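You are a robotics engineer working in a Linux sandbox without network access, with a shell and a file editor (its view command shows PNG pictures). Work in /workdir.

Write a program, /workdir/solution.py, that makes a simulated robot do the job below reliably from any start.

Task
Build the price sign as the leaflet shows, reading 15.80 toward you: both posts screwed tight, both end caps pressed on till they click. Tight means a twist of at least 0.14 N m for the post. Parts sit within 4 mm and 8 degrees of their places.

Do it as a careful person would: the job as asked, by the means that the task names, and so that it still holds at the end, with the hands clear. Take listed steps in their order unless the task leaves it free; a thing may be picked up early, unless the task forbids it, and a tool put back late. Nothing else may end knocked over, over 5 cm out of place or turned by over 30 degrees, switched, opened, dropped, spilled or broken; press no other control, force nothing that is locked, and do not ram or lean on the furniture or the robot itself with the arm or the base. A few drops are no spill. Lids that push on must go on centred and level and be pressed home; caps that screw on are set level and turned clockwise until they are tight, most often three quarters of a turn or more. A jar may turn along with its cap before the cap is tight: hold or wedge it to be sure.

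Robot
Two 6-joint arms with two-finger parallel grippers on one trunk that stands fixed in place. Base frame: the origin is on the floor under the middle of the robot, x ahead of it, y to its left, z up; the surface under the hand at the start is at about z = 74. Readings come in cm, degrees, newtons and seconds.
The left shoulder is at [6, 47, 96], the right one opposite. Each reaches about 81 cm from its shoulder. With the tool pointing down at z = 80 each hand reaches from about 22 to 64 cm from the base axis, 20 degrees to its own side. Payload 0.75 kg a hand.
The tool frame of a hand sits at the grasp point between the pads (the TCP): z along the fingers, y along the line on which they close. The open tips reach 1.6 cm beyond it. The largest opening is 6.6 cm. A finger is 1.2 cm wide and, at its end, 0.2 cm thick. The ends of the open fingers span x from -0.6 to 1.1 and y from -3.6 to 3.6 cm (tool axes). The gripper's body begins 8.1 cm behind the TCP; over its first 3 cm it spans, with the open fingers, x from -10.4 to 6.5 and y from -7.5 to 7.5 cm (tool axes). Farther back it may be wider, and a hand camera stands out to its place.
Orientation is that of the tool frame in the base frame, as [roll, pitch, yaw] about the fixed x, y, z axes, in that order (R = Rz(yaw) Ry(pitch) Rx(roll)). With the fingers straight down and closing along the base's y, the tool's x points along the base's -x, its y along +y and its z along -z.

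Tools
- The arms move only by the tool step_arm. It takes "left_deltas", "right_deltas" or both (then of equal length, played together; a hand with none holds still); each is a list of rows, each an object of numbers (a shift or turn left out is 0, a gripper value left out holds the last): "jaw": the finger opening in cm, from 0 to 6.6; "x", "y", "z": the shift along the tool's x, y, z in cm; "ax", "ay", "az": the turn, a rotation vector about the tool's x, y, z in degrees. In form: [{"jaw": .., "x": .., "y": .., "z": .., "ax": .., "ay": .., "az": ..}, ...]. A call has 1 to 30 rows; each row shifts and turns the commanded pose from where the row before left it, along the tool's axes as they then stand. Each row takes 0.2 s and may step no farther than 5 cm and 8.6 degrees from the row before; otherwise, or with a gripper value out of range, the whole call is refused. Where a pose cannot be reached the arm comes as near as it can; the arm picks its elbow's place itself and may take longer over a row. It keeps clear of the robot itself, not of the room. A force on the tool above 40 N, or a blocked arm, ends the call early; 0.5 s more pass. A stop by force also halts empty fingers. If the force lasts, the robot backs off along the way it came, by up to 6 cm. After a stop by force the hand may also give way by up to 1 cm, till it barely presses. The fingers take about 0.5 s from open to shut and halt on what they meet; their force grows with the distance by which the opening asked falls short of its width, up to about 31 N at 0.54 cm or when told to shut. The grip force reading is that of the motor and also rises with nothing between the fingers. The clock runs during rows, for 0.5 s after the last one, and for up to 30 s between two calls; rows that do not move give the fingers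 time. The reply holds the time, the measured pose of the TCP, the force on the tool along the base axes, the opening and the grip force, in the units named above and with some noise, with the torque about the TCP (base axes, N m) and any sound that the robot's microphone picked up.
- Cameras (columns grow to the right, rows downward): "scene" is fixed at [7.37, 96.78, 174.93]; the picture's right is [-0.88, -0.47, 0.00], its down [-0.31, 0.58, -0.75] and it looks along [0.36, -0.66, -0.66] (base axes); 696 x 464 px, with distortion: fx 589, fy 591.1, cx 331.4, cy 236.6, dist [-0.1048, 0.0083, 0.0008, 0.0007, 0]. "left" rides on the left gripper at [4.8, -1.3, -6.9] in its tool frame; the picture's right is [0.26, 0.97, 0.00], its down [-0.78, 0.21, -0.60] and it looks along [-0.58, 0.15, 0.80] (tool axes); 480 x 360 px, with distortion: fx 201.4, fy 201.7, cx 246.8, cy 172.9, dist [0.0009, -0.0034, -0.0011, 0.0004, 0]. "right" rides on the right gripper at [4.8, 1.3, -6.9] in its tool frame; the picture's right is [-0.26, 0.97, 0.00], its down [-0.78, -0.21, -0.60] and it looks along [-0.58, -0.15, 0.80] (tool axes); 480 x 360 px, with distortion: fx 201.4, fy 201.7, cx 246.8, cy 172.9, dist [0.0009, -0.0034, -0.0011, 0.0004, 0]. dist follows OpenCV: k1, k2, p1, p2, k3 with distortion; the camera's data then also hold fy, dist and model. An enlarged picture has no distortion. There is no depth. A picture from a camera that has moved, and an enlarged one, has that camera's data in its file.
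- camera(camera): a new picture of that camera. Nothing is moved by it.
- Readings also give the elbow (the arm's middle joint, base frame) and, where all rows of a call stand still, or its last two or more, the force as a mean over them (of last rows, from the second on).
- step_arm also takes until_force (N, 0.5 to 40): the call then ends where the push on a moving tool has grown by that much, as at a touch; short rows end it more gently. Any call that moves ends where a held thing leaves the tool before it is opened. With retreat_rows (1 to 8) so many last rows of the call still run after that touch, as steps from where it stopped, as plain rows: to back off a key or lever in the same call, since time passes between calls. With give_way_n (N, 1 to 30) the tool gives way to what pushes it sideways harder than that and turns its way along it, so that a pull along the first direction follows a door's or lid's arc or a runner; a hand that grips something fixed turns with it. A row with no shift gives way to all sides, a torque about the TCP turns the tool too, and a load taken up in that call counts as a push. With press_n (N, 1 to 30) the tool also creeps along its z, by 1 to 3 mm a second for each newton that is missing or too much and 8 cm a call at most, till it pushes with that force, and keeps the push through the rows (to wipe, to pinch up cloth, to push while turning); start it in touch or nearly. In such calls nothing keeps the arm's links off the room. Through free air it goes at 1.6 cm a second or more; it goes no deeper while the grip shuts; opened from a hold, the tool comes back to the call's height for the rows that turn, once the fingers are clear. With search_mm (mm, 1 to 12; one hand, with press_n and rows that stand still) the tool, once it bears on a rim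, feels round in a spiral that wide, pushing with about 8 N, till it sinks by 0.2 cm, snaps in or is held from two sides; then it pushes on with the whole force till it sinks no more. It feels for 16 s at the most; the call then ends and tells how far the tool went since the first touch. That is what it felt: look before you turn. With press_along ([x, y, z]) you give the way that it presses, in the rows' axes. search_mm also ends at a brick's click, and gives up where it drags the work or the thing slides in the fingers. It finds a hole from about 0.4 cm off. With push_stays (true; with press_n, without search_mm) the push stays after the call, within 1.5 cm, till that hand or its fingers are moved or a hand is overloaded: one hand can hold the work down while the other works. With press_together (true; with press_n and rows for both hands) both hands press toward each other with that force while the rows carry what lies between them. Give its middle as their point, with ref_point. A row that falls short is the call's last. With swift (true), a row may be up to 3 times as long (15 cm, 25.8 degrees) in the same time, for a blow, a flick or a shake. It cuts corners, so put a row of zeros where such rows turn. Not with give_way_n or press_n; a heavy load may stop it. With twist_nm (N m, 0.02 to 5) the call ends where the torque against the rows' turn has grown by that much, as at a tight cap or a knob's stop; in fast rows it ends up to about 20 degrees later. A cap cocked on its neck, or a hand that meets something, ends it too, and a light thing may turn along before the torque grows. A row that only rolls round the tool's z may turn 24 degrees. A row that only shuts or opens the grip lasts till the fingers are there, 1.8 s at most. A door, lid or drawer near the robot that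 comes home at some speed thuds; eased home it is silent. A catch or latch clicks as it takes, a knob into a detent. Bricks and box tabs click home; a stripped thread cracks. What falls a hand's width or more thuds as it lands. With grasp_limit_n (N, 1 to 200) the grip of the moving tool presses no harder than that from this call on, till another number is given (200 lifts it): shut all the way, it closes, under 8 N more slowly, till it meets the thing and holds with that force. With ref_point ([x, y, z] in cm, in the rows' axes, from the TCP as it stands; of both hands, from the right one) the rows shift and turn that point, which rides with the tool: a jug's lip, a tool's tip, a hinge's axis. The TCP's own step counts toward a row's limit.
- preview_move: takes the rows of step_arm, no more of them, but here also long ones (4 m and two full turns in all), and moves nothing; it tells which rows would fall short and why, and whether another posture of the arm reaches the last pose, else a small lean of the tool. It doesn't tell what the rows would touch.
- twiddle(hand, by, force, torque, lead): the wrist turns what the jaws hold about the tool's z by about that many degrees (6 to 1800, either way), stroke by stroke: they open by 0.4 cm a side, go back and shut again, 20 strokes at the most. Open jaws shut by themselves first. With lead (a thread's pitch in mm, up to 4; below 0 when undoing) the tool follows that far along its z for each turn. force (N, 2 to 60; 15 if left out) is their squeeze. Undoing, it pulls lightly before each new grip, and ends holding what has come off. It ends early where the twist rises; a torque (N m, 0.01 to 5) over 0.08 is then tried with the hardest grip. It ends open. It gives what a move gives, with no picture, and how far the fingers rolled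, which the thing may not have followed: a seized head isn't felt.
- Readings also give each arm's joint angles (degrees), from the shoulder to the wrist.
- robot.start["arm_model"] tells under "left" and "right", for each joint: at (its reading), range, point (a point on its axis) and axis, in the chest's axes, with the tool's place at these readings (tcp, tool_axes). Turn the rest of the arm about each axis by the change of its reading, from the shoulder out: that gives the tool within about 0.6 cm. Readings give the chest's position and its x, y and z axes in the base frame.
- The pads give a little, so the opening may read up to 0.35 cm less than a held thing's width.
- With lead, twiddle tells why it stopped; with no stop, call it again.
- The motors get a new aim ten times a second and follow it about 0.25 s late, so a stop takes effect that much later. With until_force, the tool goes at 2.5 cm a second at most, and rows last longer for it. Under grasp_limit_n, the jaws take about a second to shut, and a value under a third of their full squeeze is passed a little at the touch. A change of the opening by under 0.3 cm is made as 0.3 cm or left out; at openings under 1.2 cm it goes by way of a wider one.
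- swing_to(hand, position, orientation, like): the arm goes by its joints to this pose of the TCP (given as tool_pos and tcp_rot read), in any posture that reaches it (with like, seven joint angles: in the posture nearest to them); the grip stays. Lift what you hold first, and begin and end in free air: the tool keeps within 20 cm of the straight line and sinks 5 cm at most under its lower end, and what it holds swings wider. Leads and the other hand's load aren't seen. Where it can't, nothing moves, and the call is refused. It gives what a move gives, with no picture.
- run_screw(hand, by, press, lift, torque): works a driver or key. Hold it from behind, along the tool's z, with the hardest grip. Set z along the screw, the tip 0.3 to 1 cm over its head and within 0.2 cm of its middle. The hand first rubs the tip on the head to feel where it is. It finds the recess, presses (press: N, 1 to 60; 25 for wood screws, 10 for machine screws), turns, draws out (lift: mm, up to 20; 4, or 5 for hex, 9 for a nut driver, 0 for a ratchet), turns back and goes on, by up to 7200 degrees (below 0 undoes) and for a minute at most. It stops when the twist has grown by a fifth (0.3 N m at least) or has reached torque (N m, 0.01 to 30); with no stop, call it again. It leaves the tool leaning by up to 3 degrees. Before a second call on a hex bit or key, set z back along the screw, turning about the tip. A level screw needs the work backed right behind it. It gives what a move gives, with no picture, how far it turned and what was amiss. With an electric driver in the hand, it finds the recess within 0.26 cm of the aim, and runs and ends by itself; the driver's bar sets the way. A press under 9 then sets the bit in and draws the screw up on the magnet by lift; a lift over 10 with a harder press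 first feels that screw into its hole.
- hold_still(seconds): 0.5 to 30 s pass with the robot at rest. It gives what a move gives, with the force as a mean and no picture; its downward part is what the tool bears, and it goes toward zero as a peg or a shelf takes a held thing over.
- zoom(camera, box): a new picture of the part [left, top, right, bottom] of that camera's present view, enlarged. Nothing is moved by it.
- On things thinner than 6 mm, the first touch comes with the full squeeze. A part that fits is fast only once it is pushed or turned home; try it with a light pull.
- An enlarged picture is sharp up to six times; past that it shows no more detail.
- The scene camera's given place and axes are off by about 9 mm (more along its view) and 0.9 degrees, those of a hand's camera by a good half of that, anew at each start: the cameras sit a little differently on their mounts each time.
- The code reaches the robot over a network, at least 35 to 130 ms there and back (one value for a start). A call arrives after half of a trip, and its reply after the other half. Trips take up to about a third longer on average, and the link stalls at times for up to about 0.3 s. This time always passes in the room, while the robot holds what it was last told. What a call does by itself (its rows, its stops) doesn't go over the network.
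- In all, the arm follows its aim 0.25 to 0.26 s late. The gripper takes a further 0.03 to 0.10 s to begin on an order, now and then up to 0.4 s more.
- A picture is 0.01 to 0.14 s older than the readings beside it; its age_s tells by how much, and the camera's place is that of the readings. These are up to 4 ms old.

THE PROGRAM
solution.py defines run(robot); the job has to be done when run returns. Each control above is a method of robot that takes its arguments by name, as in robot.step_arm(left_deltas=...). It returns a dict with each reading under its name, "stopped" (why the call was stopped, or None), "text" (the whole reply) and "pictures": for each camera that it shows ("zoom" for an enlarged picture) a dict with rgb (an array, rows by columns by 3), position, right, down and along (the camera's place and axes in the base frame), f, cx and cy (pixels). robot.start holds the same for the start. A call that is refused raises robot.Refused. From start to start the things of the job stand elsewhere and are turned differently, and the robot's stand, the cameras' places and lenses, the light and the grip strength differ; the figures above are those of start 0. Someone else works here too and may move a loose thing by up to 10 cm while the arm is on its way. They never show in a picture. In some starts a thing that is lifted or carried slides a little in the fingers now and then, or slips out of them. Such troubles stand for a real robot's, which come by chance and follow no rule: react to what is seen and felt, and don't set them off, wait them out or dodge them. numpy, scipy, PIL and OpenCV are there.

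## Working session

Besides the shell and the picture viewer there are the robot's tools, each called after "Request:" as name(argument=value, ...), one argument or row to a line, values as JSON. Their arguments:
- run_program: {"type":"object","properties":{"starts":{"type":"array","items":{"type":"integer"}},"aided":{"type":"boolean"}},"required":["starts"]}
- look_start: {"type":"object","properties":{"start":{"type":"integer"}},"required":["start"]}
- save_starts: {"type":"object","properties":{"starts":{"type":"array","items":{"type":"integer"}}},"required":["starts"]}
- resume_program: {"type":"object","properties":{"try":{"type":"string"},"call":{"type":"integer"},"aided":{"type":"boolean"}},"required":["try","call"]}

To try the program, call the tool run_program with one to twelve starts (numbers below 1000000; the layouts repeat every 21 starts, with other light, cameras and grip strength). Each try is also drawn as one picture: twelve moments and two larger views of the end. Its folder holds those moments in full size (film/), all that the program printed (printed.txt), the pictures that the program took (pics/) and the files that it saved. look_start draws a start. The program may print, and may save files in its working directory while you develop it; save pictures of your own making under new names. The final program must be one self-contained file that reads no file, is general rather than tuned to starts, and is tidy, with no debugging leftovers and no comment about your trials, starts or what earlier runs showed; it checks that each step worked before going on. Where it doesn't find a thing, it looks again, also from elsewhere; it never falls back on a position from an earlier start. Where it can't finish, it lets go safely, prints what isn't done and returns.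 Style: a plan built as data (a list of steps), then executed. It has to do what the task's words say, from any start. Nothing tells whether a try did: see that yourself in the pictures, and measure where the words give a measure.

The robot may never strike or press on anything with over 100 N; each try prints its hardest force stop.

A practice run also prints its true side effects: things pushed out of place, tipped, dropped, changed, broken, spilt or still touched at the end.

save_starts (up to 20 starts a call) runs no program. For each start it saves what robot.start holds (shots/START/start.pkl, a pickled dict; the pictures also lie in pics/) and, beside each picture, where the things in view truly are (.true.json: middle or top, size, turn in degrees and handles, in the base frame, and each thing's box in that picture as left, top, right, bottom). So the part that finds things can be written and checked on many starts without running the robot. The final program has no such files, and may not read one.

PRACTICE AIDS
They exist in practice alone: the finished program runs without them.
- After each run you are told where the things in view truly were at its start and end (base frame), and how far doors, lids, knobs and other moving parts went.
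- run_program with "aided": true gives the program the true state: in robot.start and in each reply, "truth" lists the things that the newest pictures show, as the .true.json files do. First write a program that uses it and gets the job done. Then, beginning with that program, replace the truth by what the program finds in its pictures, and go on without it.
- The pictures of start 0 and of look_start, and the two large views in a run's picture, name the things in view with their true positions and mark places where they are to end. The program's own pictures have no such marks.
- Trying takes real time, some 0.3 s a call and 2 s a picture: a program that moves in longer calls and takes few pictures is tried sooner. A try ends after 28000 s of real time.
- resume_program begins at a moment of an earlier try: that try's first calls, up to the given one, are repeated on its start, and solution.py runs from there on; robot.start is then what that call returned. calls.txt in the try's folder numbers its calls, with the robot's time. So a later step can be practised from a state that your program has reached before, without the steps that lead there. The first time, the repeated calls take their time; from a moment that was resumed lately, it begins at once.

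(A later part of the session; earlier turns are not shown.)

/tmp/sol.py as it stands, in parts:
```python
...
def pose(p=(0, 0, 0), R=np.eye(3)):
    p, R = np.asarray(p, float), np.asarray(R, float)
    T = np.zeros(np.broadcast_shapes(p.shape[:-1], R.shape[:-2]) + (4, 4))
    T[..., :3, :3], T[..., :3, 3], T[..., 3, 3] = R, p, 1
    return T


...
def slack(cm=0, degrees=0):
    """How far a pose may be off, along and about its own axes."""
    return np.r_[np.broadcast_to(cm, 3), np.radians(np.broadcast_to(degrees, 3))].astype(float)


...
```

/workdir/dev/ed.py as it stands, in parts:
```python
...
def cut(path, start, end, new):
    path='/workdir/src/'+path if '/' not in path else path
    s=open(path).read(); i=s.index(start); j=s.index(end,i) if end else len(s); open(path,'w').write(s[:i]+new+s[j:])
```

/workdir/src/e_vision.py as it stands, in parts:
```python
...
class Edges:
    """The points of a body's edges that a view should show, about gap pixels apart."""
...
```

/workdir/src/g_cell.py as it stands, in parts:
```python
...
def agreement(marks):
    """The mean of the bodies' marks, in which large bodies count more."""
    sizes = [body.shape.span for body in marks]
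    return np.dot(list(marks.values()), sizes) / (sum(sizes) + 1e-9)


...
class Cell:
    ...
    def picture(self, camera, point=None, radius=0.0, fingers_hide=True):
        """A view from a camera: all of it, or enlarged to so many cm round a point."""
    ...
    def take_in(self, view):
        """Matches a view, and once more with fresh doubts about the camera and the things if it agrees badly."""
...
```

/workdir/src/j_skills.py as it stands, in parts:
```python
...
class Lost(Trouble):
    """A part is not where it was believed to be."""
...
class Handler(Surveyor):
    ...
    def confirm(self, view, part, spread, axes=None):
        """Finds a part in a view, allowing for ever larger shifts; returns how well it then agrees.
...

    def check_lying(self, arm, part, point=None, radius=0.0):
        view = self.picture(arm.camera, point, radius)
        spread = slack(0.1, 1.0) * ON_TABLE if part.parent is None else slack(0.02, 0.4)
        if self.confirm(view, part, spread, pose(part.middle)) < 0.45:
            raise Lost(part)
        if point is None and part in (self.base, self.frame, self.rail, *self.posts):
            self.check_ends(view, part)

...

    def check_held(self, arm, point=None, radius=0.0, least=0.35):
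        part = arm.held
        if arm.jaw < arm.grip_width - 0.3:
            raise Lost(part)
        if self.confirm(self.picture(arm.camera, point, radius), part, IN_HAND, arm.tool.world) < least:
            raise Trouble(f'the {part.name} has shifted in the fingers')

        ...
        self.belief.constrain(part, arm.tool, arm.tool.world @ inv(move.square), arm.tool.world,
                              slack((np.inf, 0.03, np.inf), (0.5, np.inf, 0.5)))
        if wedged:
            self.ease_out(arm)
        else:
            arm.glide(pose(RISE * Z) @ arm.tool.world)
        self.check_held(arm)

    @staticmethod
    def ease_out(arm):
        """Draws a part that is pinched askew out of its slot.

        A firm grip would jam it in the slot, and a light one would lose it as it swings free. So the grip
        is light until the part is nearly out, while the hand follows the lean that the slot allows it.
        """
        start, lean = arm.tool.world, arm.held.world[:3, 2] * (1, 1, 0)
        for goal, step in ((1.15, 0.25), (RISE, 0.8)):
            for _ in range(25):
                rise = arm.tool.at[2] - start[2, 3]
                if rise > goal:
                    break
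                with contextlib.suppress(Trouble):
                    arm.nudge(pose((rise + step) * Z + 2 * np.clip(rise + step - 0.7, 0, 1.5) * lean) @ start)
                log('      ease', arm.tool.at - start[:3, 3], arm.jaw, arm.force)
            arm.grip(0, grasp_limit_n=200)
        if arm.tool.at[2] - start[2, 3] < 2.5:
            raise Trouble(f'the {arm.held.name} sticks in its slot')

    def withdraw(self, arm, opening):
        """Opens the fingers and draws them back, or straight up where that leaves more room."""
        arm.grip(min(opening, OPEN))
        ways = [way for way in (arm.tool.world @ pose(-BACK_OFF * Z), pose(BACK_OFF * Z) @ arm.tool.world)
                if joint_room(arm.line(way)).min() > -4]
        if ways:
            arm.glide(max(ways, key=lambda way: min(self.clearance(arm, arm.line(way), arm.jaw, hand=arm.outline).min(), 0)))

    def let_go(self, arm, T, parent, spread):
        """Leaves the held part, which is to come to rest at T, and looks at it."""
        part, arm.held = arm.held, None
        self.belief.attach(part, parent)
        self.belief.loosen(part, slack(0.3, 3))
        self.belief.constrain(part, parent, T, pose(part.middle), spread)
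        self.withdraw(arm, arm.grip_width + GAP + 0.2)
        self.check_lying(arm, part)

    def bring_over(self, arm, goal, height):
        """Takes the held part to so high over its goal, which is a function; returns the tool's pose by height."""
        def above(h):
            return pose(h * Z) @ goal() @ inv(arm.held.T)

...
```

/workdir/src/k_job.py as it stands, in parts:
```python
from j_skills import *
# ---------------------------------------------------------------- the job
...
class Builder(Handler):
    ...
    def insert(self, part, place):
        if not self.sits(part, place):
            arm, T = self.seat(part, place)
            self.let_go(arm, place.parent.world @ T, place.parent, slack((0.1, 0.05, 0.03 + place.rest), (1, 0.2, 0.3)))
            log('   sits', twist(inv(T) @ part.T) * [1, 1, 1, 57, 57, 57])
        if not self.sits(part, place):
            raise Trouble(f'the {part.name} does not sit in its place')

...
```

```bash
cd /workdir; grep -v "^   drag" runs/053_start339/log.txt | cut -c1-200 | sed -n '/## 2[0-9] lay the right post/,$p' | head -70; cat src/h_grasps.py
```

```text
## 21 lay the right post ready call 371 cpu 72 wall 791
  v092 [376] right f197 0.2s flash:0.00 (5)
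      ends right post right 14 0.945314859459714
  v093 [378] right f410 0.1s  (1)
   jaw 2.42 2.5 lean 33.831428559005694 skew 41.99999999995183 q [  20.   68.   40.  -16.   40. -152.] at [ 0.97 -0.66  0.97]
  v094 [382] right f197 0.2s card stand:0.70 right post:0.85 (3)
  v095 [387] right f197 0.1s right post:0.84 (2)
  v096 [389] right f197 0.1s right post:0.89 (2)
  v097 [394] right f197 0.1s right post:0.72 (2)
  v098 [394] right f197 0.1s  (2)
      ends right post right 17 0.6830352558720574
  v099 [399] right f197 0.1s base:0.75 right post:0.73 spigot:0.41 (4)
  v100 [399] right f197 0.1s right post:0.70 spigot:0.63 (4)
  v101 [399] right f197 0.1s right post:0.71 spigot:0.66 (4)
      ends right post right 27 0.8843727453444623
  v102 [401] right f384 0.1s right post:0.58 spigot:0.65 (2)
  v103 [401] right f384 0.1s right post:0.46 spigot:0.65 (2)
  v104 [401] right f384 0.1s  (2)
   jaw 2.38 2.5 lean 30.28483073603079 skew 0.0 q [ 56.  28. 124. -26.  52. -22.] at [0.67 0.   4.93]
  v105 [406] right f197 0.1s right post:0.95 (3)
  [408 step_arm] {} stopped in row 13 (right hand): the held thing left the tool; the commanded pose is now th | ['time_s: 669.7', 'stops so far: 1']
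  [409 swing_to] {'hand': 'right', 'position': [25.700827454621248, -34.48273449853768, 81.63256047891412], 'like': [15.167935511683933, 21.204312830245865, 0.0, 124.89242329055828, 21.56301305867245,
!! TROUBLE lay the right post ready : the right arm was stopped: stopped in row 13 (right hand): the held thing left the tool; the commanded pose is now the measured one
  v106 [417] scene f551 0.4s frame:0.67 card stand:0.71 card:0.44 tile "9":0.68 (22)
  v107 [420] right f197 0.5s card:0.59 tile "0":0.33 tile "8":0.63 tile "9":0.44 spigot:0.54 stud:0.59 (15)
   examine right post right [72.8  58.51 75.24] 1.0 0.0 [0.   0.05 0.25 0.   0.24 0.   0.   0.28 0.25 0.21]
   examine right post right [68.41 59.06 78.9 ] 60.0 1.0 [0.31 0.   0.   0.   0.18]
   examine right post right [77.98 62.49 75.29] 147.0 0.0 [0.08 0.   0.13 0.17 0.13 0.15]
   examine right post right [61.58 58.43 75.17] -21.0 -0.0 [0.13 0.24 0.06 0.21 0.   0.16 0.16 0.11 0.18 0.2 ]
   examine right post right [57.19 59.86 75.29] 11.0 0.0 [0.24 0.24]
  v108 [430] left f197 0.5s frame:0.71 card stand:0.64 card:0.65 flash:0.03 tile "9":0.73 stud:0.68 (16)
   examine right post left [ 67.13 -58.24  75.19] -71.0 0.0 [0.16 0.11 0.08 0.19 0.13 0.   0.54 0.52]
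  v109 [433] left f197 0.4s rack:0.75 card stand:0.36 flash:0.00 (12)
   examine right post left [ 66.77 -55.05  75.08] 94.0 -0.0 [0.5  0.45 0.11 0.4  0.02 0.49 0.51]
  v110 [437] left f197 0.2s frame:0.69 card stand:0.61 flash:0.00 (9)
   examine right post left [ 67.01 -58.97  75.24] -171.0 -0.0 [0.3  0.49 0.   0.52 0.47 0.5 ]
  v111 [441] left f197 0.3s  (14)
  v112 [444] left f197 0.5s rail:0.69 card stand:0.74 card:0.35 flash:0.51 tile "0":0.74 tile "1":0.74 tile "5":0.69 tile "6":0.69 (15)
   examine right post left [ 70.86 -56.61  75.3 ] 88.0 0.0 [0.08 0.97 0.02 0.1  0.95]
  v113 [450] right f197 0.1s right post:0.00 spigot:0.00 (2)
   examine right post right [ 70.84 -56.02  75.25] 149.0 0.0 [0. 0. 0. 0.]
  v114 [453] right f197 0.1s right post:0.00 (3)
   examine right post right [ 70.81 -56.28  75.25] 146.0 0.0 [0. 0. 0. 0.]
   examine right post right [ 65.75 -39.91  75.27] 82.0 0.0 [0.36 0.5  0.56 0.53]
  v115 [458] right f197 0.2s tile "8":0.57 stud:0.63 (10)
  v116 [461] right f197 0.3s rack:0.58 leaflet:0.59 (14)
   examine right post right [71.87 59.4  78.94] 45.0 1.0 [0.4  0.4  0.22 0.18 0.15 0.27 0.23 0.14 0.38 0.41]
   examine right post right [56.21 58.99 78.94] 75.0 1.0 [0.32 0.21]
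   examine right post right [62.81 58.99 75.26] -131.0 -0.0 [0.06 0.05 0.11 0.02 0.21 0.09 0.23 0.21 0.24 0.2 ]
   examine right post right [72.94 63.9  75.3 ] 58.0 0.0 [0.38 0.26 0.36 0.31 0.1  0.38 0.23 0.4  0.4  0.42]
  v117 [467] right f197 0.4s rack:0.65 leaflet:0.70 card stand:0.50 flash:0.13 tile "1":0.67 tile "8":0.46 tile ".":0.71 left post:0.64 left cap:0.57 (15)
   examine right post right [66.54 56.79 78.84] 0.0 1.0 [0.36 0.37 0.23 0.22 0.34 0.21 0.17 0.   0.37 0.36]
   examine right post right [55.65 56.77 78.86] -0.0 1.0 [0.38 0.26]
   examine right post right [70.87 63.44 75.35] -97.0 -0.0 [0.25 0.23 0.39 0.25 0.27 0.39 0.44 0.24 0.44 0.48]
   examine right post right [66.74 57.71 75.26] -94.0 -0.0 [0.09 0.14 0.16 0.13 0.09 0.   0.21 0.16 0.17 0.24]
   examine right post right [63.43 64.68 75.4 ] -7.0 0.0 [0.21 0.4  0.38 0.65 0.41]
  v118 [477] left f197 0.0s right post:0.00 (1)
   examine right post left [63.52 65.21 75.25] 23.0 0.0 [0. 0. 0. 0.]
  v119 [483] right f197 0.1s frame:0.75 card:0.57 (6)
   examine right post right [ 18.47 -51.85  75.29] 92.0 0.0 [0.27 0.39 0.32 0.28]
   examine right post right [ 18.41 -44.94  75.25] 94.0 -0.0 [0.31 0.38]
  v120 [488] right f197 0.1s frame:0.71 (5)
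  v121 [491] scene f551 0.6s frame:0.66 card stand:0.74 card:0.38 tile "9":0.66 (21)
!! TROUBLE lay the right post ready : not found: right post
  v122 [494] scene f551 0.6s frame:0.65 card:0.37 tile "9":0.69 (21)
  v123 [497] left f197 0.1s  (4)
  v124 [500] left f197 0.2s base:0.68 tile "1":0.73 tile "9":0.71 (10)
  v125 [502] left f197 0.2s rack:0.62 leaflet:0.73 tile "5":0.75 tile "6":0.68 tile "9":0.70 (10)
  v126 [505] left f197 0.1s rail:0.49 flash:0.36 (5)
  v127 [508] left f197 0.3s frame:0.72 rail:0.65 card stand:0.67 card:0.45 flash:0.51 (20)
from g_cell import *
import functools
from scipy.spatial import ConvexHull
# ---------------------------------------------------------------- ways to hold and move the parts

BACK_OFF, RISE, GAP = 4.0, 3.6, 1.6
Grasps = namedtuple('Grasps', 'tools openings costs')
Move = namedtuple('Move', 'cost arm tool opening square width spin away', defaults=[np.eye(4), -Z])


class Kind:
    """A kind of part: its shape, the ways to hold it and the ways it can rest on the table.

    Each hold is (closing axis, width, points to pinch, how far the tips reach past them, cost); the tool may
    come at the point from any direction across the closing axis. Grasps that a symmetry of the part turns
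    into each other form a family. A part that is hard to reach may be taken askew by one of the skews, about
    its x axis: it then turns as the fingers close.
    """

    def __init__(self, shape, holds, centre, symmetry=1, ups=(Z,), skews=()):
        self.shape, self.skews = shape, skews
        self.spins = turn(Z, np.arange(symmetry) * 360 / symmetry)
        rows = []
        for closing, width, points, depth, cost in holds:
            spheres = hand_spheres(width + GAP)
            for point, sign, swing in itertools.product(points, (-1, 1), np.arange(0, 360, 7.5)):
                along = apply(turn(closing, swing), -X if closing[2] else -Z)
                T = pose(point + depth * along, np.c_[np.cross(sign * closing, along), sign * closing, along]) @ pose(-TIP)
                if (shape.distance(apply(T, spheres[:, :3])) - spheres[:, 3]).min() > 0:
                    rows.append((T, point, width, cost, np.cross(closing, point - centre)))
        self.plain, self.points, widths, costs, levers = map(np.array, zip(*rows))
        self.family = np.repeat(np.arange(len(rows)), symmetry)
        self.widths, self.costs, self.tools = widths[self.family], costs[self.family], self.skewed(0)
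        self.levers = (self.spins[:, :3, :3] @ levers[:, None, :, None]).reshape(-1, 3)
        self.rests = []
        for up in ups:
            R = aligning(up, Z)
            points = apply(R, np.vstack(shape.hulls))
            self.rests.append(pose(np.r_[-apply(R, shape.middle)[:2], -points[:, 2].min()]) @ R)

    def skewed(self, degrees):
        return (self.spins @ (about(self.points, turn(X, degrees)) @ self.plain)[:, None]).reshape(-1, 4, 4)

    def by_family(self, costs):
        return costs.reshape(*costs.shape[:-1], -1, len(self.spins)).min(-1)


def along_x(xs, z):
    return [np.array([x, 0, z]) for x in xs]


KINDS = {
    'post': Kind(POST, [(Y, 2.5, [z * Z for z in (1.6, 3.0, 4.2, 5.4, 6.8)], 0.65, 0), (Y, 2.5, [2.4 * Z, 5.8 * Z], 0.25, 2)],
                 4.1 * Z, 24, (Z, X), (15, 30, 42)),
    'cap': Kind(CAP, [(Y, 2.2, [1.1 * Z], 0.55, 0)], 1.1 * Z, 24, (Z, X, -Z)),
    'tile': Kind(TILE, [(Y, 1.0, along_x((-0.7, 0, 0.7), 5.0), 0.8, 0), (X, 3.6, [z * Z for z in (1.5, 3.1, 4.7)], 0.1, 1)],
                 3.1 * Z, 1, (Z, Y, -Y, X, -X, -Z), (6,)),
    'frame': Kind(FRAME, [(Y, 2.8, along_x((-4.5, -2.5, -0.6, 1.5, 3.5), 1.2), 0.55, 0)], (-0.6, 0, 2.4), 1, (Z, Y, -Y), (8,)),
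    'rail': Kind(RAIL, [(Y, 2.8, along_x((0, 2, 4, 6), 0.9), 0.4, 0)], 0.9 * Z, 2, (Z, Y), (8, 16)),
    'card': Kind(CARD, [(Y, 0.5, along_x((-2.5, 0, 2.5), 6.0), 1.0, 0)], 3.75 * Z, 1, (Z,), (4, 8, 12, 16, 19, 22, 25)),
}
FROM_ABOVE = (KINDS['post'].tools[:, 2, 2] < -0.999) & (KINDS['post'].tools[:, 2, 3] > 7)


class Part(Node):
    """A thing that gets carried."""

    def __init__(self, name, kind):
        super().__init__(name, shape=kind.shape)
        self.kind, self.seats, self.ready = kind, {}, False


@functools.lru_cache
def hand_extremes(jaw):
    spheres = hand_spheres(jaw)
    return spheres[ConvexHull(spheres[:, :3]).vertices]


def berth(P):
    """How far a part with these points has to stay from where the hands work on the sign."""
    return 2.5 + 0.4 * (P[..., 2].max(-1) - TABLE)


def stations(T):
    """The tool's poses at a grasp, backed off from it, and lifted from it."""
    return np.stack([T, T @ pose(-BACK_OFF * Z), pose(RISE * Z) @ T])


def reach_costs(cell, kind, T, tools):
    """By arm and grasp: what it costs to hold a part at T; infinite where that is out of reach."""
    tools = T @ tools
    lean, wrists = angle(tools[:, :3, 2], -Z), tools[:, :3, 3] - HAND * tools[:, :3, 2]
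    fair = lean < 80
    for width in np.unique(kind.widths):
        chosen, spheres = np.flatnonzero(fair & (kind.widths == width)), hand_extremes(width + GAP)
        fair[chosen] = (tools[chosen, 2, :3] @ spheres[:, :3].T - spheres[:, 3]).min(1) + tools[chosen, 2, 3] > TABLE
    room, bend = np.full((2, 2, len(tools)), -1.0)
    for a, arm in enumerate(cell.arms):
        near = fair & (np.linalg.norm(wrists - arm.chain.shoulder, axis=1) < 61)
        q = arm.solve(stations(tools[near]))
        room[a, near], bend[a, near] = joint_room(q).min(0), q[0, :, 2]
    comfort = 3 / (room.clip(0) + 1.5) + (42 / bend) ** 2 + (36 / bend) ** 8 + (lean / 40) ** 2 + (kind.levers @ T[2, :3] / 3) ** 2
    return np.where(room > 0, comfort + kind.costs, np.inf)


def grasps_at(cell, part, T, among=True, crowded=True, skew=0):
    """The grasps of a part at T, with the nearness of other things in their costs if it is crowded there."""
    kind, slant = part.kind, np.radians(abs(skew))
    tools, openings = kind.skewed(skew), kind.widths / np.cos(slant) + 1.3 * np.tan(slant) + GAP
    costs = np.where(among, reach_costs(cell, kind, T, tools), np.inf)
    for (a, arm), opening, k in itertools.product(enumerate(cell.arms), np.unique(openings), range(3)):
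        chosen = np.flatnonzero(np.isfinite(costs[a]) & (openings == opening))
        if len(chosen):
            skip = [part, *cell.other(arm).bodies] + ([] if crowded else cell.things)
            gaps = cell.clearance(arm, arm.solve(stations(T @ tools[chosen])[k]), opening, skip=skip, tips=4.0)
            costs[a, chosen] += np.where(gaps > 0, 0.25 / (gaps.clip(0) + 0.15), np.inf)
    return Grasps(tools, openings, costs)


def fitting_grasps(cell, part, T, crowded=True):
    """The grasps with which a part can be fitted at T, where a stretched arm is too coarse."""
    grasps = grasps_at(cell, part, T, FROM_ABOVE if part.shape is POST else True, crowded)
    for arm, costs in zip(cell.arms, grasps.costs):
        costs += np.nan_to_num((48 / arm.solve(T @ grasps.tools)[:, 2]) ** 4)
    return grasps


def grasps_now(cell, part):
    """The grasps of a part where it is, askew only if there is no good straight one; None if there is none."""
    kind, arm = part.kind, cell.holder(part)
    if arm is not None:
        costs = np.full((2, len(kind.tools)), np.inf)
        costs[cell.arms.index(arm), (((kind.tools - inv(part.T)) * (3, 3, 3, 1)) ** 2).sum((1, 2)).argmin()] = 0
        return Grasps(kind.tools, kind.widths + GAP, costs)
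    best, least = None, np.inf
    for skew in (0, *(s * size for size in kind.skews for s in (1, -1))):
        risk = skew and 2 + 3 * abs(skew) / max(kind.skews)
        if risk + 2 < least:
            grasps = grasps_at(cell, part, part.world, skew=skew)
            if grasps.costs.min() + risk < least:
                best, least = grasps, grasps.costs.min() + risk
    return best


def best_move(cell, kind, start, end):
    """The cheapest way to take a part by one of the grasps start and leave it by one of the grasps end."""
    total = kind.by_family(start.costs) + kind.by_family(end.costs)
    a, family = np.unravel_index(total.argmin(), total.shape)
    first, last = (np.where(kind.family == family, grasps.costs[a], np.inf).argmin() for grasps in (start, end))
    return Move(total.min(), cell.arms[a], start.tools[first], start.openings[first], kind.tools[first], kind.widths[first],
                kind.tools[last] @ inv(kind.tools[first]))


def tight_move(cell, part):
    """The roomiest way to take a hemmed-in part, sought round the usual grasps with the hand's exact outline."""
    kind, W, length, draw = part.kind, part.world, part.shape.length, cell.random
    room = cell.table.from_outlines(cell.outlines(part))
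    room_needed = min(0.5, cell.table.at(room, apply(W, part.shape.footing)).min())
    skew, twirl = max(kind.skews, default=0) * (part.parent is None), 8 * (len(kind.spins) > 2)
    # slide along the part, turn about its axis, swing, draw back, skew, open wider, come in steeper
    low, high = np.array([(-0.7, 0.7), (-twirl, twirl), (-4, 4), (0, 1), (-skew, skew), (0.5, GAP), (0, 1)]).T

    def moves(k, v):
        spin = turn(Z, v[:, 1]) @ kind.spins[k % len(kind.spins)] @ pose(v[:, :1] * length)
        plain, point, slant = kind.plain[kind.family[k]], kind.points[kind.family[k]], np.radians(np.abs(v[:, 4]))
        spare = (np.linalg.norm((plain @ np.r_[TIP, 1])[:, :3] - point, axis=1, keepdims=True) - 0.3).clip(0)
        square = spin @ plain @ about(TIP, turn(Y, v[:, 2])) @ pose(-spare * v[:, 3:4] * Z)
        askew = about((spin[:, :3, :3] @ point[..., None])[..., 0] + spin[:, :3, 3], turn(W[2, :3], v[:, 4]))
        tools, widths = askew @ square, kind.widths[k]
        along = (widths / 2 * np.tan(slant) + 0.4)[:, None] * length
        pads = [point + v[:, :1] * length + s * along + (widths[:, None] / 2 - 0.15) * plain[:, :3, 1] for s in (-1, 1)]
        turned = W @ askew
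        footing = part.shape.footing @ turned[:, :3, :3].transpose(0, 2, 1) + turned[:, None, :3, 3]
        fair = (np.max([part.shape.distance(P) for P in pads], 0) < 0) & (cell.table.at(room, footing).min(1) >= room_needed)
        away = 1.3 * unit((1 - v[:, 6:]) * -Z + v[:, 6:] * (W @ tools)[:, 2, :3])
        return fair, tools, np.minimum(widths / np.cos(slant) + np.tan(slant) + v[:, 5], OPEN), square, widths, away

    best = Move(0.0, *[None] * 5)
    for arm in 2 * cell.arms:
        k, v = draw.integers(len(kind.tools), size=40000), draw.uniform(low, high, (40000, len(low)))
        for spread in np.geomspace(0.3, 0.03, 8):
            fair, tools, openings, square, widths, away = moves(k, v)
            T = W @ tools
            lowest = (T @ np.r_[TIP, 1])[:, 2] - openings / 2 * np.abs(T[:, 2, 1])
            chosen = np.flatnonzero(fair & (lowest > TABLE - spread) & (joint_room(arm.solve(T)) > -1 - 6 * spread))[:500]
            if not len(chosen):
                break
            q = arm.solve(np.array([T[chosen] @ pose(back * away[chosen]) for back in (0, 0.6, 1.5, BACK_OFF)]
                                   + [pose(RISE * Z) @ T[chosen]]))
            gaps = [cell.clearance(arm, np.nan_to_num(station), openings[chosen], skip=cell.other(arm).bodies, tips=3.0, hand=arm.outline)
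                    for station in q[:4]]
            costs = (np.abs(v[chosen, 4]) / 400 - np.min(gaps, 0).clip(None, 1)
                     + 0.3 * np.maximum(-1 - joint_room(q).min(0), 0) + 0.1 * np.maximum(30 - q[0, :, 2], 0))
            i = chosen[costs.argmin()]
            if costs.min() < best.cost:
                best = Move(costs.min(), arm, tools[i], openings[i], square[i], widths[i], away=away[i])
            parents = draw.choice(chosen[np.argsort(costs)[:12]], 900)
            k, v = k[parents], np.clip(v[parents] + spread * (high - low) * draw.normal(size=(900, len(low))), low, high)
    if best.arm is None:
        raise Trouble(f'the {part.name} is out of reach')
    return best


def free_spots(cell, part, zone, count):
    """Poses in which a part could rest on the table; what each costs to pass through, and to stay in."""
    table, draw = cell.table, cell.random
    T = (pose(draw.uniform((24, -56, TABLE), (60, 56, TABLE), (30 * count, 3))) @ turn(Z, draw.uniform(0, 360, 30 * count))
         @ draw.choice(part.kind.rests + part.kind.rests[:1], 30 * count))
    P = part.shape.footing @ T[:, :3, :3].transpose(0, 2, 1) + T[:, None, :3, 3]
    room, edge, aside = (table.at(distances, P).min(1) for distances in
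                         (table.from_outlines(cell.outlines(part)), table.from_edge, table.from_outlines(zone)))
    good = np.flatnonzero((room > 2.5) & (edge > 3))[:count]
    staying = np.where(aside > berth(P) + 1.5, 4 * (1 - soft(aside, 3, 10)), np.inf)
    return T[good], 3 + 8 / room[good] + 4 / edge[good] + angle(T[good, 2, :3], Z) / 60, staying[good]


def best_stop(cell, part, start, end, zone):
    """The first stop on the cheapest way over spots on the table to one of the grasps end: cost, pose and move."""
    kind = part.kind
    spots, passing, staying = free_spots(cell, part, zone, 300)
    holds = np.array([kind.by_family(reach_costs(cell, kind, T, kind.tools)) for T in spots]).reshape(len(spots), -1)
    first, last, checked = kind.by_family(start.costs).ravel(), kind.by_family(end.costs).ravel(), {}
    for _ in spots:
        rest = passing + staying + (holds + last).min(1)
        for _ in range(3):
            rest = np.minimum(rest, passing + (holds + (holds + rest[:, None]).min(0)).min(1))
        total = rest + (holds + first).min(1)
        k = total.argmin()
        if np.isinf(total[k]):
            break
        if k in checked:
            move = best_move(cell, kind, start, checked[k])
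            return total[k], spots[k], move
        checked[k] = grasps_at(cell, part, spots[k])
        holds[k] = kind.by_family(checked[k].costs).ravel()
    return np.inf, None, None
```

```bash
cd /workdir; cat src/g_cell.py src/f_arm.py; sed -n '404,412p' runs/053_start339/calls.txt | cut -c1-300
```

```text
from f_arm import *
from scipy.sparse.csgraph import shortest_path
# ---------------------------------------------------------------- the workplace: looking and finding a way

ON_TABLE = np.array([1, 1, 0, 0, 0, 1])
FOLDED = np.array([(waist, -45.0, 140, 0, 70, 0) for waist in range(-90, 46, 15)])
SWAY = np.array([1, 1, 0.8, 0.4, 0.4, 0.25])  # how far each joint carries the hand, against the first
SIGHT = unit((0, -0.42, 1))  # a direction in which a hand's camera sees past the fingers


def agreement(marks):
    """The mean of the bodies' marks, in which large bodies count more."""
    sizes = [body.shape.span for body in marks]
    return np.dot(list(marks.values()), sizes) / (sum(sizes) + 1e-9)


def out_of_sight(chain, eye):
    """The folded posture in which an arm hides least of the table from an eye, and the one that best shows the rest."""
    upper, fore, wrist, tool = (T[:, :3, 3] for T in chain.frames(FOLDED))
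    P = np.concatenate([np.linspace(a, b, 6) for a, b in ((upper, fore), (fore, wrist), (wrist, tool))])
    table = np.stack(np.meshgrid(np.arange(27, 72, 3), np.arange(-33, 46, 3), TABLE), -1).reshape(-1, 3)
    shade = np.exp(-(np.linalg.norm(np.cross((P - eye)[:, :, None], unit(table - eye)), axis=3).min(0) / 9) ** 2)
    swing = np.abs(FOLDED[:, 0] + 30) / 5000
    best = np.argmin(shade.mean(1) + swing + (FOLDED[:, 0] > 0))
    return FOLDED[[best, np.argmin(shade @ shade[best] + 10 * (FOLDED[:, 0] != FOLDED[best, 0]))]]


def shortest_way(stops, free):
    """The indices of the postures on the shortest way from the first to the second along which all is free."""
    spans = np.linalg.norm((stops[:, None] - stops) * SWAY, axis=2)
    lengths, checked = spans + 5, set()
    while (before := shortest_path(lengths, indices=0, return_predecessors=True)[1])[1] >= 0:
        way = [1]
        while way[0]:
            way.insert(0, before[way[0]])
        legs = set(zip(way, way[1:])) - checked
        if not legs:
            return way
        checked |= legs
        for a, b in legs:
            if not free(np.linspace(stops[a], stops[b], int(spans[a, b] / 1.2) + 3)):
                lengths[a, b] = lengths[b, a] = 0
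    return None


class TableMap:
    """A plan of the table in squares of half a cm, with each square's distance from the table's edge."""

    def __init__(self):
        self.points = np.stack(np.meshgrid(np.arange(10, 110, 0.5), np.arange(-80, 80, 0.5), TABLE, indexing='ij'), -1)[:, :, 0]
        self.from_edge = np.zeros(self.points.shape[:2], np.float32)

    def squares(self, P):
        return ((P[..., :2] - self.points[0, 0, :2]) * 2).round().astype(np.int32).clip(0, np.subtract(self.from_edge.shape, 1))

    def at(self, values, P):
        return values[tuple(np.moveaxis(self.squares(P), -1, 0))]

    def note(self, view):
        """Adds what a view shows of the bare table to its outline."""
        uv, z = view.project(self.points)
        c = view.sample(uv)
        bare = np.uint8(view.open_at(uv) & (z > 1) & (c.min(2) > 0.6) & (c.min(2) > 0.8 * c.max(2)))
        labels = cv2.connectedComponents(cv2.morphologyEx(bare, cv2.MORPH_OPEN, np.ones((7, 7))))[1]
        in_front = (np.abs(self.points[..., :2] - (50, 0)) < (20, 40)).all(2)
        table = np.uint8(np.isin(labels, labels[in_front & (labels > 0)]) | (self.from_edge > 0))
        if table.any():
            cv2.fillConvexPoly(table, cv2.convexHull(cv2.findNonZero(table)), 1)
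            self.from_edge = cv2.distanceTransform(np.pad(table, 1), cv2.DIST_L2, 5)[1:-1, 1:-1] / 2

    def from_outlines(self, clouds):
        """The distance of each square from the nearest of these clouds of points, seen from above."""
        free = np.ones(self.from_edge.shape, np.uint8)
        for cloud in clouds:
            cv2.fillConvexPoly(free, cv2.convexHull(self.squares(cloud)[:, ::-1].copy()), 0)
        return cv2.distanceTransform(free, cv2.DIST_L2, 5) / 2


class Cell:
    """The robot and the things on the table."""

    def __init__(self, robot):
        self.robot, self.belief, self.table = robot, Belief(), TableMap()
        self.things, self.missing = [], []
        self.lenses = robot.start['pictures']
        self.scene = self.belief.add(Node('scene', camera_pose(self.lenses['scene'])), slack((0.7, 0.7, 1.2), 0.9))
        self.arms = self.left, self.right = [Arm(robot, self.belief, side) for side in ('left', 'right')]
        self.rests = {arm: out_of_sight(arm.chain, self.scene.at) for arm in self.arms}
        self.trunk, self.platform = Node('trunk', shape=TRUNK), Node('platform', shape=PLATFORM)
        self.random = np.random.default_rng(0)

    def other(self, arm):
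        return self.right if arm is self.left else self.left

    def holder(self, part):
        return next((arm for arm in self.arms if arm.held is part), None)

    def bodies_of(self, *nodes):
        return [body for body in self.things if any(body.rides_on(node) for node in nodes)]

    def picture(self, camera, point=None, radius=0.0, fingers_hide=True):
        """A view from a camera: all of it, or enlarged to so many cm round a point."""
        lens = self.lenses[camera.name]
        size = np.array(lens['rgb'].shape[1::-1], float)
        middle, half = size / 2, size / 2
        if point is not None:
            p = apply(inv(camera.world), point)
            ray = p[:2] / max(p[2], 1)
            middle = lens['f'] * ray * (1 + lens['dist'][0] * (ray @ ray)) + (lens['cx'], lens['cy'])
            half = half * np.clip(radius * lens['f'] / max(p[2], 1) / half[1], 1 / 6, 1)
            middle = middle.clip(half, size - half)
        box = np.r_[middle - half, middle + half].tolist()
        shot = self.robot.zoom(camera=camera.name, box=box)['pictures']['zoom']
        view = View(shot['rgb'] / table_colour(shot['rgb']), shot['f'], (shot['cx'], shot['cy']), camera)
        view.paint(view.blind, PLATFORM, self.platform.world, 0.8)
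        for arm in self.arms:
            own = camera is arm.camera
            for body in (arm.fingers if fingers_hide else ()) if own else arm.bodies:
                if view.shows(body):
                    view.paint(view.blind, body.shape, body.world, 0.1 if own else 0.8)
        return view

    def outlines(self, but):
        return [apply(body.world, body.shape.skin) for body in self.things if not body.rides_on(but)]

    def match(self, view):
        """Fits the things in a view; returns how well each agrees. Those that don't are left out of the fit."""
        bodies, before = [body for body in self.things if view.shows(body)], self.belief.save()
        marks = fit(self.belief, view, bodies, bodies)
        if any(mark < 0.4 for mark in marks.values()):
            self.belief.restore(before)
            trusted = [body for body, mark in marks.items() if mark >= 0.4]
            if 2 * len(trusted) >= len(marks):
                marks.update(fit(self.belief, view, trusted, bodies))
        return marks

    def take_in(self, view):
        """Matches a view, and once more with fresh doubts about the camera and the things if it agrees badly."""
        before, marks = self.belief.save(), self.match(view)
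        if len(marks) > 2 and agreement(marks) < 0.6:
            kept = self.belief.save()
            self.belief.restore(before)
            self.belief.loosen(view.camera, slack(0.5, 0.5) if view.camera is self.scene else slack(0.05, 0.2))
            for arm in self.arms:
                self.belief.loosen(arm.linkage, np.repeat((0.8, 0), 6) * (view.camera is arm.camera))
            for body in self.things:
                if body.parent is None:
                    self.belief.loosen(body, slack(0.3, 0.7) * ON_TABLE, pose(body.middle))
            second = self.match(view)
            log('   DOUBT', agreement(marks), agreement(second))
            if agreement(second) > max(agreement(marks) + 0.15, 0.65):
                return second
            self.belief.restore(kept)
        return marks

    def look(self, camera, point=None, radius=0.0):
        return self.take_in(self.picture(camera, point, radius))

    def clearance(self, arm, q, jaw, load=None, skip=(), tips=1.0, hand=ROOMY_HAND):
        """For each posture, the least gap of the arm (and of load, points in the tool's frame) to anything.

        The gaps of the fingers' ends, which have to come close, count tips times.
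        """
        q = np.atleast_2d(q)
        upper, fore, tool = arm.frames(q)
        if load is not None:
            hand = np.vstack([hand, np.c_[load, np.tile((0.2, 0), (len(load), 1))]])
        limb = np.linspace(6, 30, 7)[:, None] * Z
        P = np.concatenate([points @ T[:, :3, :3].transpose(0, 2, 1) + T[:, None, :3, 3]
                            for T, points in ((tool, hand_spheres(jaw, hand)[..., :3]), (fore, limb))], 1)
        radii = np.r_[hand[:, 3], np.full(len(limb), 4.0)] + arm.margin
        weights = np.r_[np.where(hand[:, 2] > -2, tips, 1.0), np.ones(len(limb))]
        floor = TABLE + max((max(body.shape.high[2], 7.0) for body in self.missing), default=0.0)
        gaps = ((P[..., 2] - radii - floor) * weights).min(1)
        low, high = (P - radii[:, None]).min(1) - 3, (P + radii[:, None]).max(1) + 3
        for body in self.things + self.other(arm).bodies + [arm.limbs[2], self.trunk, self.platform]:
            if body.rides_on(arm.tool) or any(body.rides_on(node) for node in skip):
                continue
            W, shape = body.world, body.shape
            corners = apply(W, shape.box)
            near = np.flatnonzero((low < corners.max(0)).all(1) & (high > corners.min(0)).all(1))
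            local = apply(inv(W), P[near])
            i, j = np.nonzero((np.abs(local - shape.middle) - (shape.high - shape.middle)).max(2) < radii + 3)
            if len(i):
                np.minimum.at(gaps, near[i], (shape.distance(local[i, j]) - radii[j]) * weights[j])
        return np.minimum(gaps, 3.0)

    def load_of(self, arm):
        if arm.held is None:
            return None
        return apply(inv(arm.tool.world) @ arm.held.world, arm.held.shape.skin)

    def route(self, arm, goal, jaw):
        """Joint waypoints to a posture that keep clear of everything."""
        load = self.load_of(arm)
        ends = np.array([arm.q, goal])
        least = np.minimum(self.clearance(arm, ends, jaw, load) - 0.25, 1.5)
        mixed = [arm.q + (goal - arm.q) * share for share in (0, 0.5, 1)]
        stops = [q + (0, -up, bend, 0, 0, 0) for q in mixed for up, bend in ((6, 0), (14, 0), (25, 10), (45, 30))]
        stops += [mixed[k % 3] + (0, -25, 15, 0, 0, 0) + self.random.normal(size=6) * (20, 15, 20, 30, 25, 50) for k in range(40)]
        stops = np.clip(stops, LEAST, MOST)
        straight = arm.solve(np.array([moved for T in arm.frames(ends)[2] for h in (3, 7)
                                       for moved in (pose(h * Z) @ T, T @ pose(-h * Z))]))
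        stops = np.vstack([ends, straight[joint_room(straight) > -3], stops[self.clearance(arm, stops, jaw, load) > 2]])
        for steepness in (0.15, 0.03):
            def free(qs):
                away = np.linalg.norm((qs[:, None] - ends) * SWAY, axis=2)
                return (self.clearance(arm, qs, jaw, load) > np.minimum((least + steepness * away).min(1), 1.5)).all()

            if way := shortest_way(stops, free):
                return stops[way[1:]]
        raise Trouble(f'the {arm.side} arm finds no free way')

    def go(self, arm, goal, jaw=None):
        """Takes an arm to a posture; jaw is the opening to take on the way."""
        waypoints = self.route(arm, goal, arm.jaw if jaw is None else max(arm.jaw, jaw))
        arm.follow(waypoints, 3.5 if arm.held is None else 2.5, jaw)

    def park(self, arm, choice=0):
        if np.abs(arm.q - self.rests[arm][choice]).max() > 5:
            self.go(arm, self.rests[arm][choice])

    def vantages(self, arm, point, distance):
        """Postures from which an arm's camera has a free view of a point, the tool's lean and the line of sight."""
        out = point - arm.chain.shoulder
        lean, side, roll = np.array(list(itertools.product(range(-10, 70, 10), (-20, 0, 20), range(0, 360, 30))), float).T
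        R = turn(Z, np.degrees(np.arctan2(out[1], out[0]))) @ turn(Y, -lean) @ turn(X, side) @ turn(Z, roll) @ DOWN
        eye = R @ arm.camera.T
        sight = distance * eye[:, :3, :3] @ SIGHT
        q = arm.solve(pose(point - eye[:, :3, 3] - sight) @ R)
        good = joint_room(q) > 4
        for body in self.things:
            back = inv(body.world)
            good &= ~(np.abs(body.shape.first_hit(apply(back, point), -sight @ back[:3, :3].T) * distance - 13) < 10)
        good[good] = self.clearance(arm, q[good], OPEN, skip=self.other(arm).bodies) > 2
        return q[good], np.hypot(lean, side)[good], unit(sight[good])

    def visit(self, point, distance, drawback=lambda sights: 0):
        """Brings a free hand's camera to look at a point, along a line with little drawback; returns the camera."""
        for farther in (1, 1.5):
            options = []
            for arm in self.arms:
                if arm.held is None:
                    q, lean, sights = self.vantages(arm, point, farther * distance)
                    costs = drawback(sights) + 0.5 * lean + 0.15 * np.abs(q - arm.q).max(1) + self.random.uniform(0, 8, len(q))
                    options += zip(costs, itertools.repeat(arm), q)
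            if options:
                _, arm, q = min(options, key=lambda option: option[0])
                self.park(self.other(arm))
                self.go(arm, q, OPEN)
                return arm.camera
        return None
from e_vision import *
# ---------------------------------------------------------------- moving an arm

PLAY = slack(0.08, 0.25)
COMPLIANCE = np.array([0.37, 0.21, 0.105, 2.3, 0.42, 6.0])  # of the joints, in degrees per N m


def camera_pose(picture):
    axes = np.c_[picture['right'], picture['down'], picture['along']]
    return pose(picture['position'], Rotation.from_matrix(axes).as_matrix())


class Arm:
    """One arm: its nodes in the belief, its readings and its motion."""

    def __init__(self, robot, belief, side):
        self.robot, self.belief, self.side, self.chain = robot, belief, side, Chain(side)
        self.mount = belief.add(Node('shoulder', pose(self.chain.shoulder)), slack(0.3, 0.25))
        self.linkage = belief.add(Linkage(self.chain, self.mount), [1.3] * 6 + [0, 0.06, 0.1, 0, 0.3, 0])
        self.tool = belief.add(Node('tool', shape=PALM, parent=self.linkage), PLAY)
        self.fingers = [Node('finger', shape=finger_shape(s, FINGER), parent=self.tool) for s in (-1, 1)]
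        self.tips = [Node('tip', shape=finger_shape(s, FINGER[-2:]), parent=self.tool) for s in (-1, 1)]
        self.limbs = [Node('limb', shape=LIMB), Node('limb', shape=LIMB), Node('pedestal', self.mount.T, PEDESTAL)]
        self.bodies = [self.tool, *self.fingers, *self.limbs]
        self.outline = exact_hand(self.chain.sign)
        self.held = self.measured = None
        self.clicks = self.troubles = self.grip_width = 0
        self.margin = 5.0  # how far the hand may be from where it is believed to be
        self.read(robot.start)
        self.aim = self.q
        mounting = inv(self.measured) @ camera_pose(robot.start['pictures'][side])
        self.camera = belief.add(Node(side, mounting, parent=self.tool), slack(0.5, 0.5))

    def read(self, reply):
        R = Rotation.from_euler('xyz', reply[self.side + '_tcp_rot'], degrees=True).as_matrix()
        T = pose(reply[self.side + '_tool_pos'], R)
        if self.measured is not None:
            distance, turned = apart(self.measured, T)
            kept = np.exp(-distance / 25 - turned / 60)
            self.tool.T = untwist(kept * twist(self.tool.T))
            self.belief.fade(self.tool, kept)
            self.belief.loosen(self.tool, PLAY * np.sqrt(1 - kept ** 2))
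        rounded, exact = np.delete(reply[self.side + '_joint angles'], 2), self.chain.solve(T)
        self.measured, self.q = T, exact if np.abs(exact - rounded).max() < 1 else rounded
        self.jaw, self.force = reply[self.side + '_gripper_width'], np.array(reply[self.side + '_ft_force'])
        self.linkage.read(self.q)
        for s, finger, tip in zip((-1, 1), self.fingers, self.tips):
            finger.T = tip.T = pose(s * self.jaw / 2 * Y)
        upper, fore = self.frames(self.q)[:2]
        self.limbs[0].T, self.limbs[1].T = upper @ aligning(Z, UPPER_ARM), fore

    def frames(self, q):
        """Where the upper arm, the forearm and the tool truly are at these readings."""
        upper, fore, _, tool = self.chain.frames(q + self.linkage.error_at(q))
        mount = self.mount.T @ pose(-self.chain.shoulder)
        return mount @ upper, mount @ fore, mount @ tool @ self.tool.T

    def solve(self, T):
        """The readings at which the tool truly has this pose."""
        q = self.chain.solve(pose(self.chain.shoulder) @ inv(self.mount.T) @ T @ inv(self.tool.T))
        return q - self.linkage.error_at(q)

    def lags(self, q):
        """By how much the command has to lead a joint against gravity and friction: going down, and going up."""
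        loads = self.chain.loads(q)
        sag = -(loads + (0, 3.5, 0, 0, 0, 0)) * (0, 0.11, 0.09, 0, 0.1, 0)
        friction = (0.14, 0.19, 0.2, 0.13, 0.18, 0.15) + np.abs(loads) * (0, 0.105, 0.055, 0, 0, 0)
        return np.array([sag - friction, sag + friction])

    def rows(self, aims):
        rows, A = [], self.chain.tool(self.aim)
        for B in self.chain.tool(np.array(aims)):
            distance, turned = apart(A, B)
            count = int(max(distance / 4.8, turned / 8.4)) + 1
            for C in between(A, B, np.arange(1, count + 1) / count):
                v = twist(inv(A) @ C)
                rows.append(dict(zip(('x', 'y', 'z', 'ax', 'ay', 'az'), map(float, np.r_[v[:3], np.degrees(v[3:])]))))
                A = C
        return rows

    def call(self, control, **arguments):
        reply = getattr(self.robot, control)(**arguments)
        self.read(reply)
        self.clicks += any(line.startswith('heard') and ('snap' in line or 'click' in line) for line in reply['text'].splitlines())
        return reply

    def step(self, rows, **options):
        return self.call('step_arm', **{self.side + '_deltas': rows}, **options)

    def send(self, aims, jaw=None):
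        rows = self.rows(aims)
        if jaw is not None:
            rows[0]['jaw'] = float(jaw)
        for i in range(0, len(rows), 30):
            some = rows[i:i + 30]
            forecast = self.robot.preview_move(**{self.side + '_deltas': some})['text'] if len(rows) > 8 else ''
            stopped = forecast if 'fall short' in forecast else self.step(some)['stopped']
            if stopped:
                self.anchor()
                raise Trouble(f'the {self.side} arm was stopped: {stopped}')
        self.aim = aims[-1]

    def anchor(self):
        """Gives the arm an absolute command where it stands, so that later rows start from a known pose."""
        self.aim = self.q + self.lags(self.q).mean(0)
        T = self.chain.tool(self.aim)
        self.call('swing_to', hand=self.side, position=T[:3, 3].tolist(), like=np.insert(self.aim, 2, 0).tolist(),
                  orientation=Rotation.from_matrix(T[:3, :3]).as_euler('xyz', degrees=True).tolist())

    def aims_for(self, path):
        aims, lag = [], self.aim - self.q
        for before, q in zip([self.q, *path], path):
            down, up = self.lags(q)
            lag = np.where(q - before > 0.01, up, np.where(q - before < -0.01, down, lag))
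            aims.append(q + lag)
        return aims

    def paced(self, waypoints, pace):
        """A path through joint waypoints in steps of at most pace cm, slower at both ends."""
        fine = np.vstack([np.linspace(a, b, 20, endpoint=False) for a, b in zip([self.q, *waypoints], waypoints)]
                         + [waypoints[-1]])
        T = self.chain.tool(fine)
        D = inv(T[:-1]) @ T[1:]
        turned = np.degrees(np.arccos(np.clip((np.trace(D, axis1=1, axis2=2) - 2) / 2, -1, 1)))
        cost = np.max([np.linalg.norm(D[:, :3, 3], axis=1) / pace, turned / 6.5, np.abs(np.diff(fine, axis=0)).max(1) / 8], 0)
        clock = np.r_[0, np.cumsum(cost + 1e-9)]
        count = int(clock[-1]) + 2
        speed = np.minimum(np.minimum(np.arange(1, count + 1), np.arange(count, 0, -1)), 2.0)
        ticks = np.cumsum(speed) / speed.sum() * clock[-1]
        return np.stack([np.interp(ticks, clock, column) for column in fine.T], 1)

    def follow(self, waypoints, pace=3.5, jaw=None):
        aims = self.aims_for(self.paced(waypoints, pace))
        self.send(aims + aims[-1:], jaw)

    def line(self, T):
        """Joint waypoints along a straight line of the tool."""
        start = self.tool.world
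        distance, turned = apart(start, T)
        count = int(max(distance / 1.5, turned / 6)) + 1
        return self.solve(between(start, T, np.arange(1, count + 1) / count))

    def straight(self, T):
        waypoints = self.line(T)
        if joint_room(waypoints).min() < -4 or np.abs(np.diff([self.q, *waypoints], axis=0)).max() > 40:
            raise Trouble(f'the {self.side} arm cannot go straight there')
        return waypoints

    def glide(self, T):
        self.follow(self.straight(T), 1.2)

    def nudge(self, T, gain=0.85):
        """One correction toward a nearby pose, with the friction of joints that turn back partly taken up."""
        miss, (down, up) = self.solve(T) - self.q, self.lags(self.q)
        if not np.abs(miss).max() < 15:
            raise Trouble(f'the {self.side} arm cannot reach that pose')
        lag = np.clip(self.aim - self.q, down - 0.8, up + 0.8)
        middle, half = (up + down) / 2, (up - down) / 2 * (0.5, 0.75, 0.3, 0.5, 0.5, 0.5)
        dead = np.array([0.05, 0.06, 0.06, 0.12, 0.12, 0.15])
        lag = np.where(miss > dead, np.maximum(lag, middle + half), np.where(miss < -dead, np.minimum(lag, middle - half), lag))
        self.send([self.q + lag + gain * miss])

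    def yielding(self, force):
        """By how much the command has to lead the joints for the tool to push with a force."""
        screws = np.degrees(self.chain.screws(self.q))
        return COMPLIANCE * ((screws[:3].T + np.cross(screws[3:].T, self.measured[:3, 3])) @ force) / 100

    def sink(self, T, most):
        """Lowers the tool to T, pushing ever harder with up to most N while it is held up; ends at a click.

        The push is commanded joint by joint, since a command below the tool would also shove it sideways.
        """
        per_newton, clicks, force, moved = self.yielding(-Z), self.clicks, 0.0, np.inf
        for _ in range(30):
            height = self.tool.at[2] - T[2, 3]
            if height < 0.03 or self.clicks > clicks or moved < 0.1 and force > most or np.linalg.norm(self.force) > 34:
                break
            if moved < 0.1 or force > 8:
                self.send([self.aim + 2.5 * per_newton])
            else:
                self.nudge(pose(max(height - 0.35, -0.1) * Z) @ T, 1.0)
            moved = T[2, 3] + height - self.tool.at[2]
            force = (self.aim - self.q - self.lags(self.q)[1])[1] / per_newton[1]
            if most > 8: log('      sink', self.tool.at - T[:3, 3], '%.1f' % force, self.force, self.clicks)
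        self.anchor()

    def settle(self, T, within=0.07, height=0.15, tries=5):
        for _ in range(tries):
            miss = T[:3, 3] - self.tool.at
            if np.hypot(*miss[:2]) < within and abs(miss[2]) < height and apart(T, self.tool.world)[1] < 7 * within:
                break
            self.nudge(T)

    def grip(self, jaw, **options):
        self.step([{'jaw': float(jaw)}], **options)
404 664.2 s step_arm
405 665.9 s step_arm
406 665.9 s zoom
407 666.1 s preview_move
408 669.7 s step_arm
409 670.5 s swing_to
410 671.3 s swing_to
411 672.2 s swing_to
412 673.0 s step_arm
```

```bash
cd /workdir; grep -n "doubted" src/*.py; python3 - <<'E'
import sys; sys.path.insert(0,'dev')
from ed import *
cut('j_skills','    def check_lying(self','    def check_held(self','''    @staticmethod
    def doubt(part):
        """Gives up a part that shows poorly as lost, unless it has been found anew just where it showed so before."""
        if np.linalg.norm(part.middle - part.doubted) > 1:
            part.doubted = part.middle
            raise Lost(part)

    def check_lying(self, arm, part, point=None, radius=0.0):
        view = self.picture(arm.camera, point, radius)
        spread = slack(0.1, 1.0) * ON_TABLE if part.parent is None else slack(0.02, 0.4)
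        mark = self.confirm(view, part, spread, pose(part.middle))
        if mark < 0.15:
            raise Lost(part)
        if mark < 0.45:
            self.doubt(part)
        if point is None and part in (self.base, self.frame, self.rail, *self.posts):
            self.check_ends(view, part)

    def check_ends(self, view, part):
        """Looks for a part's ends, since its sides still fit when it has been pushed along its length."""
        def ends_in(view):
            edges = Edges(view, part, self.things, 3.0, 3000)
            log('      ends', part.name, view.camera.name, (edges.crosswise & edges.outer).sum(), edges.agreement(edges.crosswise))
            return edges.agreement(edges.crosswise)

        marks = [ends_in(view)]
        if (marks[0] or 0) < 0.6:
            view = self.picture(self.scene, part.middle, 0.55 * part.shape.span + 3)
            self.take_in(view)
            marks.append(ends_in(view))
        if max((mark for mark in marks if mark is not None), default=1) < 0.35:
            self.doubt(part)

''')
E
cat dev/ed.py; sed -n 60,105p src/j_skills.py
```

```text
src/d_belief.py:10:        self.doubted = np.zeros(3)  # where its ends were last missed
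src/j_skills.py:85:        if max((mark for mark in marks if mark is not None), default=1) < 0.35 and np.linalg.norm(part.middle - part.doubted) > 1:
src/j_skills.py:86:            part.doubted = part.middle
def sub(path, old, new, count=1):
    path='/workdir/src/'+path if '/' not in path else path
    s=open(path).read(); assert old in s, (path, old[:70]); open(path,'w').write(s.replace(old,new,count))
def cut(path, start, end, new):
    path='/workdir/src/'+path if '/' not in path else path
    s=open(path).read(); i=s.index(start); j=s.index(end,i) if end else len(s); open(path,'w').write(s[:i]+new+s[j:])
        return best

    def check_lying(self, arm, part, point=None, radius=0.0):
        view = self.picture(arm.camera, point, radius)
        spread = slack(0.1, 1.0) * ON_TABLE if part.parent is None else slack(0.02, 0.4)
        if self.confirm(view, part, spread, pose(part.middle)) < 0.45:
            raise Lost(part)
        if point is None and part in (self.base, self.frame, self.rail, *self.posts):
            self.check_ends(view, part)

    def check_ends(self, view, part):
        """Looks for a part's ends, since its sides still fit when it has been pushed along its length.

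        A part that has been found anew where its ends were missed is trusted.
        """
        def ends_in(view):
            edges = Edges(view, part, self.things, 3.0, 3000)
            log('      ends', part.name, view.camera.name, (edges.crosswise & edges.outer).sum(), edges.agreement(edges.crosswise))
            return edges.agreement(edges.crosswise)

        marks = [ends_in(view)]
        if (marks[0] or 0) < 0.6:
            view = self.picture(self.scene, part.middle, 0.55 * part.shape.span + 3)
            self.take_in(view)
            marks.append(ends_in(view))
        if max((mark for mark in marks if mark is not None), default=1) < 0.35 and np.linalg.norm(part.middle - part.doubted) > 1:
            part.doubted = part.middle
            raise Lost(part)

    def check_held(self, arm, point=None, radius=0.0, least=0.35):
        part = arm.held
        if arm.jaw < arm.grip_width - 0.3:
            raise Lost(part)
        if self.confirm(self.picture(arm.camera, point, radius), part, IN_HAND, arm.tool.world) < least:
            raise Trouble(f'the {part.name} has shifted in the fingers')

    def reach(self, part, move):
        """Brings the open fingers round a part."""
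        arm = move.arm

        def tool(back):
            return part.world @ move.tool @ pose(back * move.away)

        self.park(self.other(arm))
        self.go(arm, arm.solve(tool(BACK_OFF)), move.opening)
        self.check_lying(arm, part)Traceback (most recent call last):
  File "<stdin>", line 3, in <module>
  File "/workdir/dev/ed.py", line 6, in cut
    s=open(path).read(); i=s.index(start); j=s.index(end,i) if end else len(s); open(path,'w').write(s[:i]+new+s[j:])
      ~~~~^^^^^^
FileNotFoundError: [Errno 2] No such file or directory: '/workdir/src/j_skills'
```

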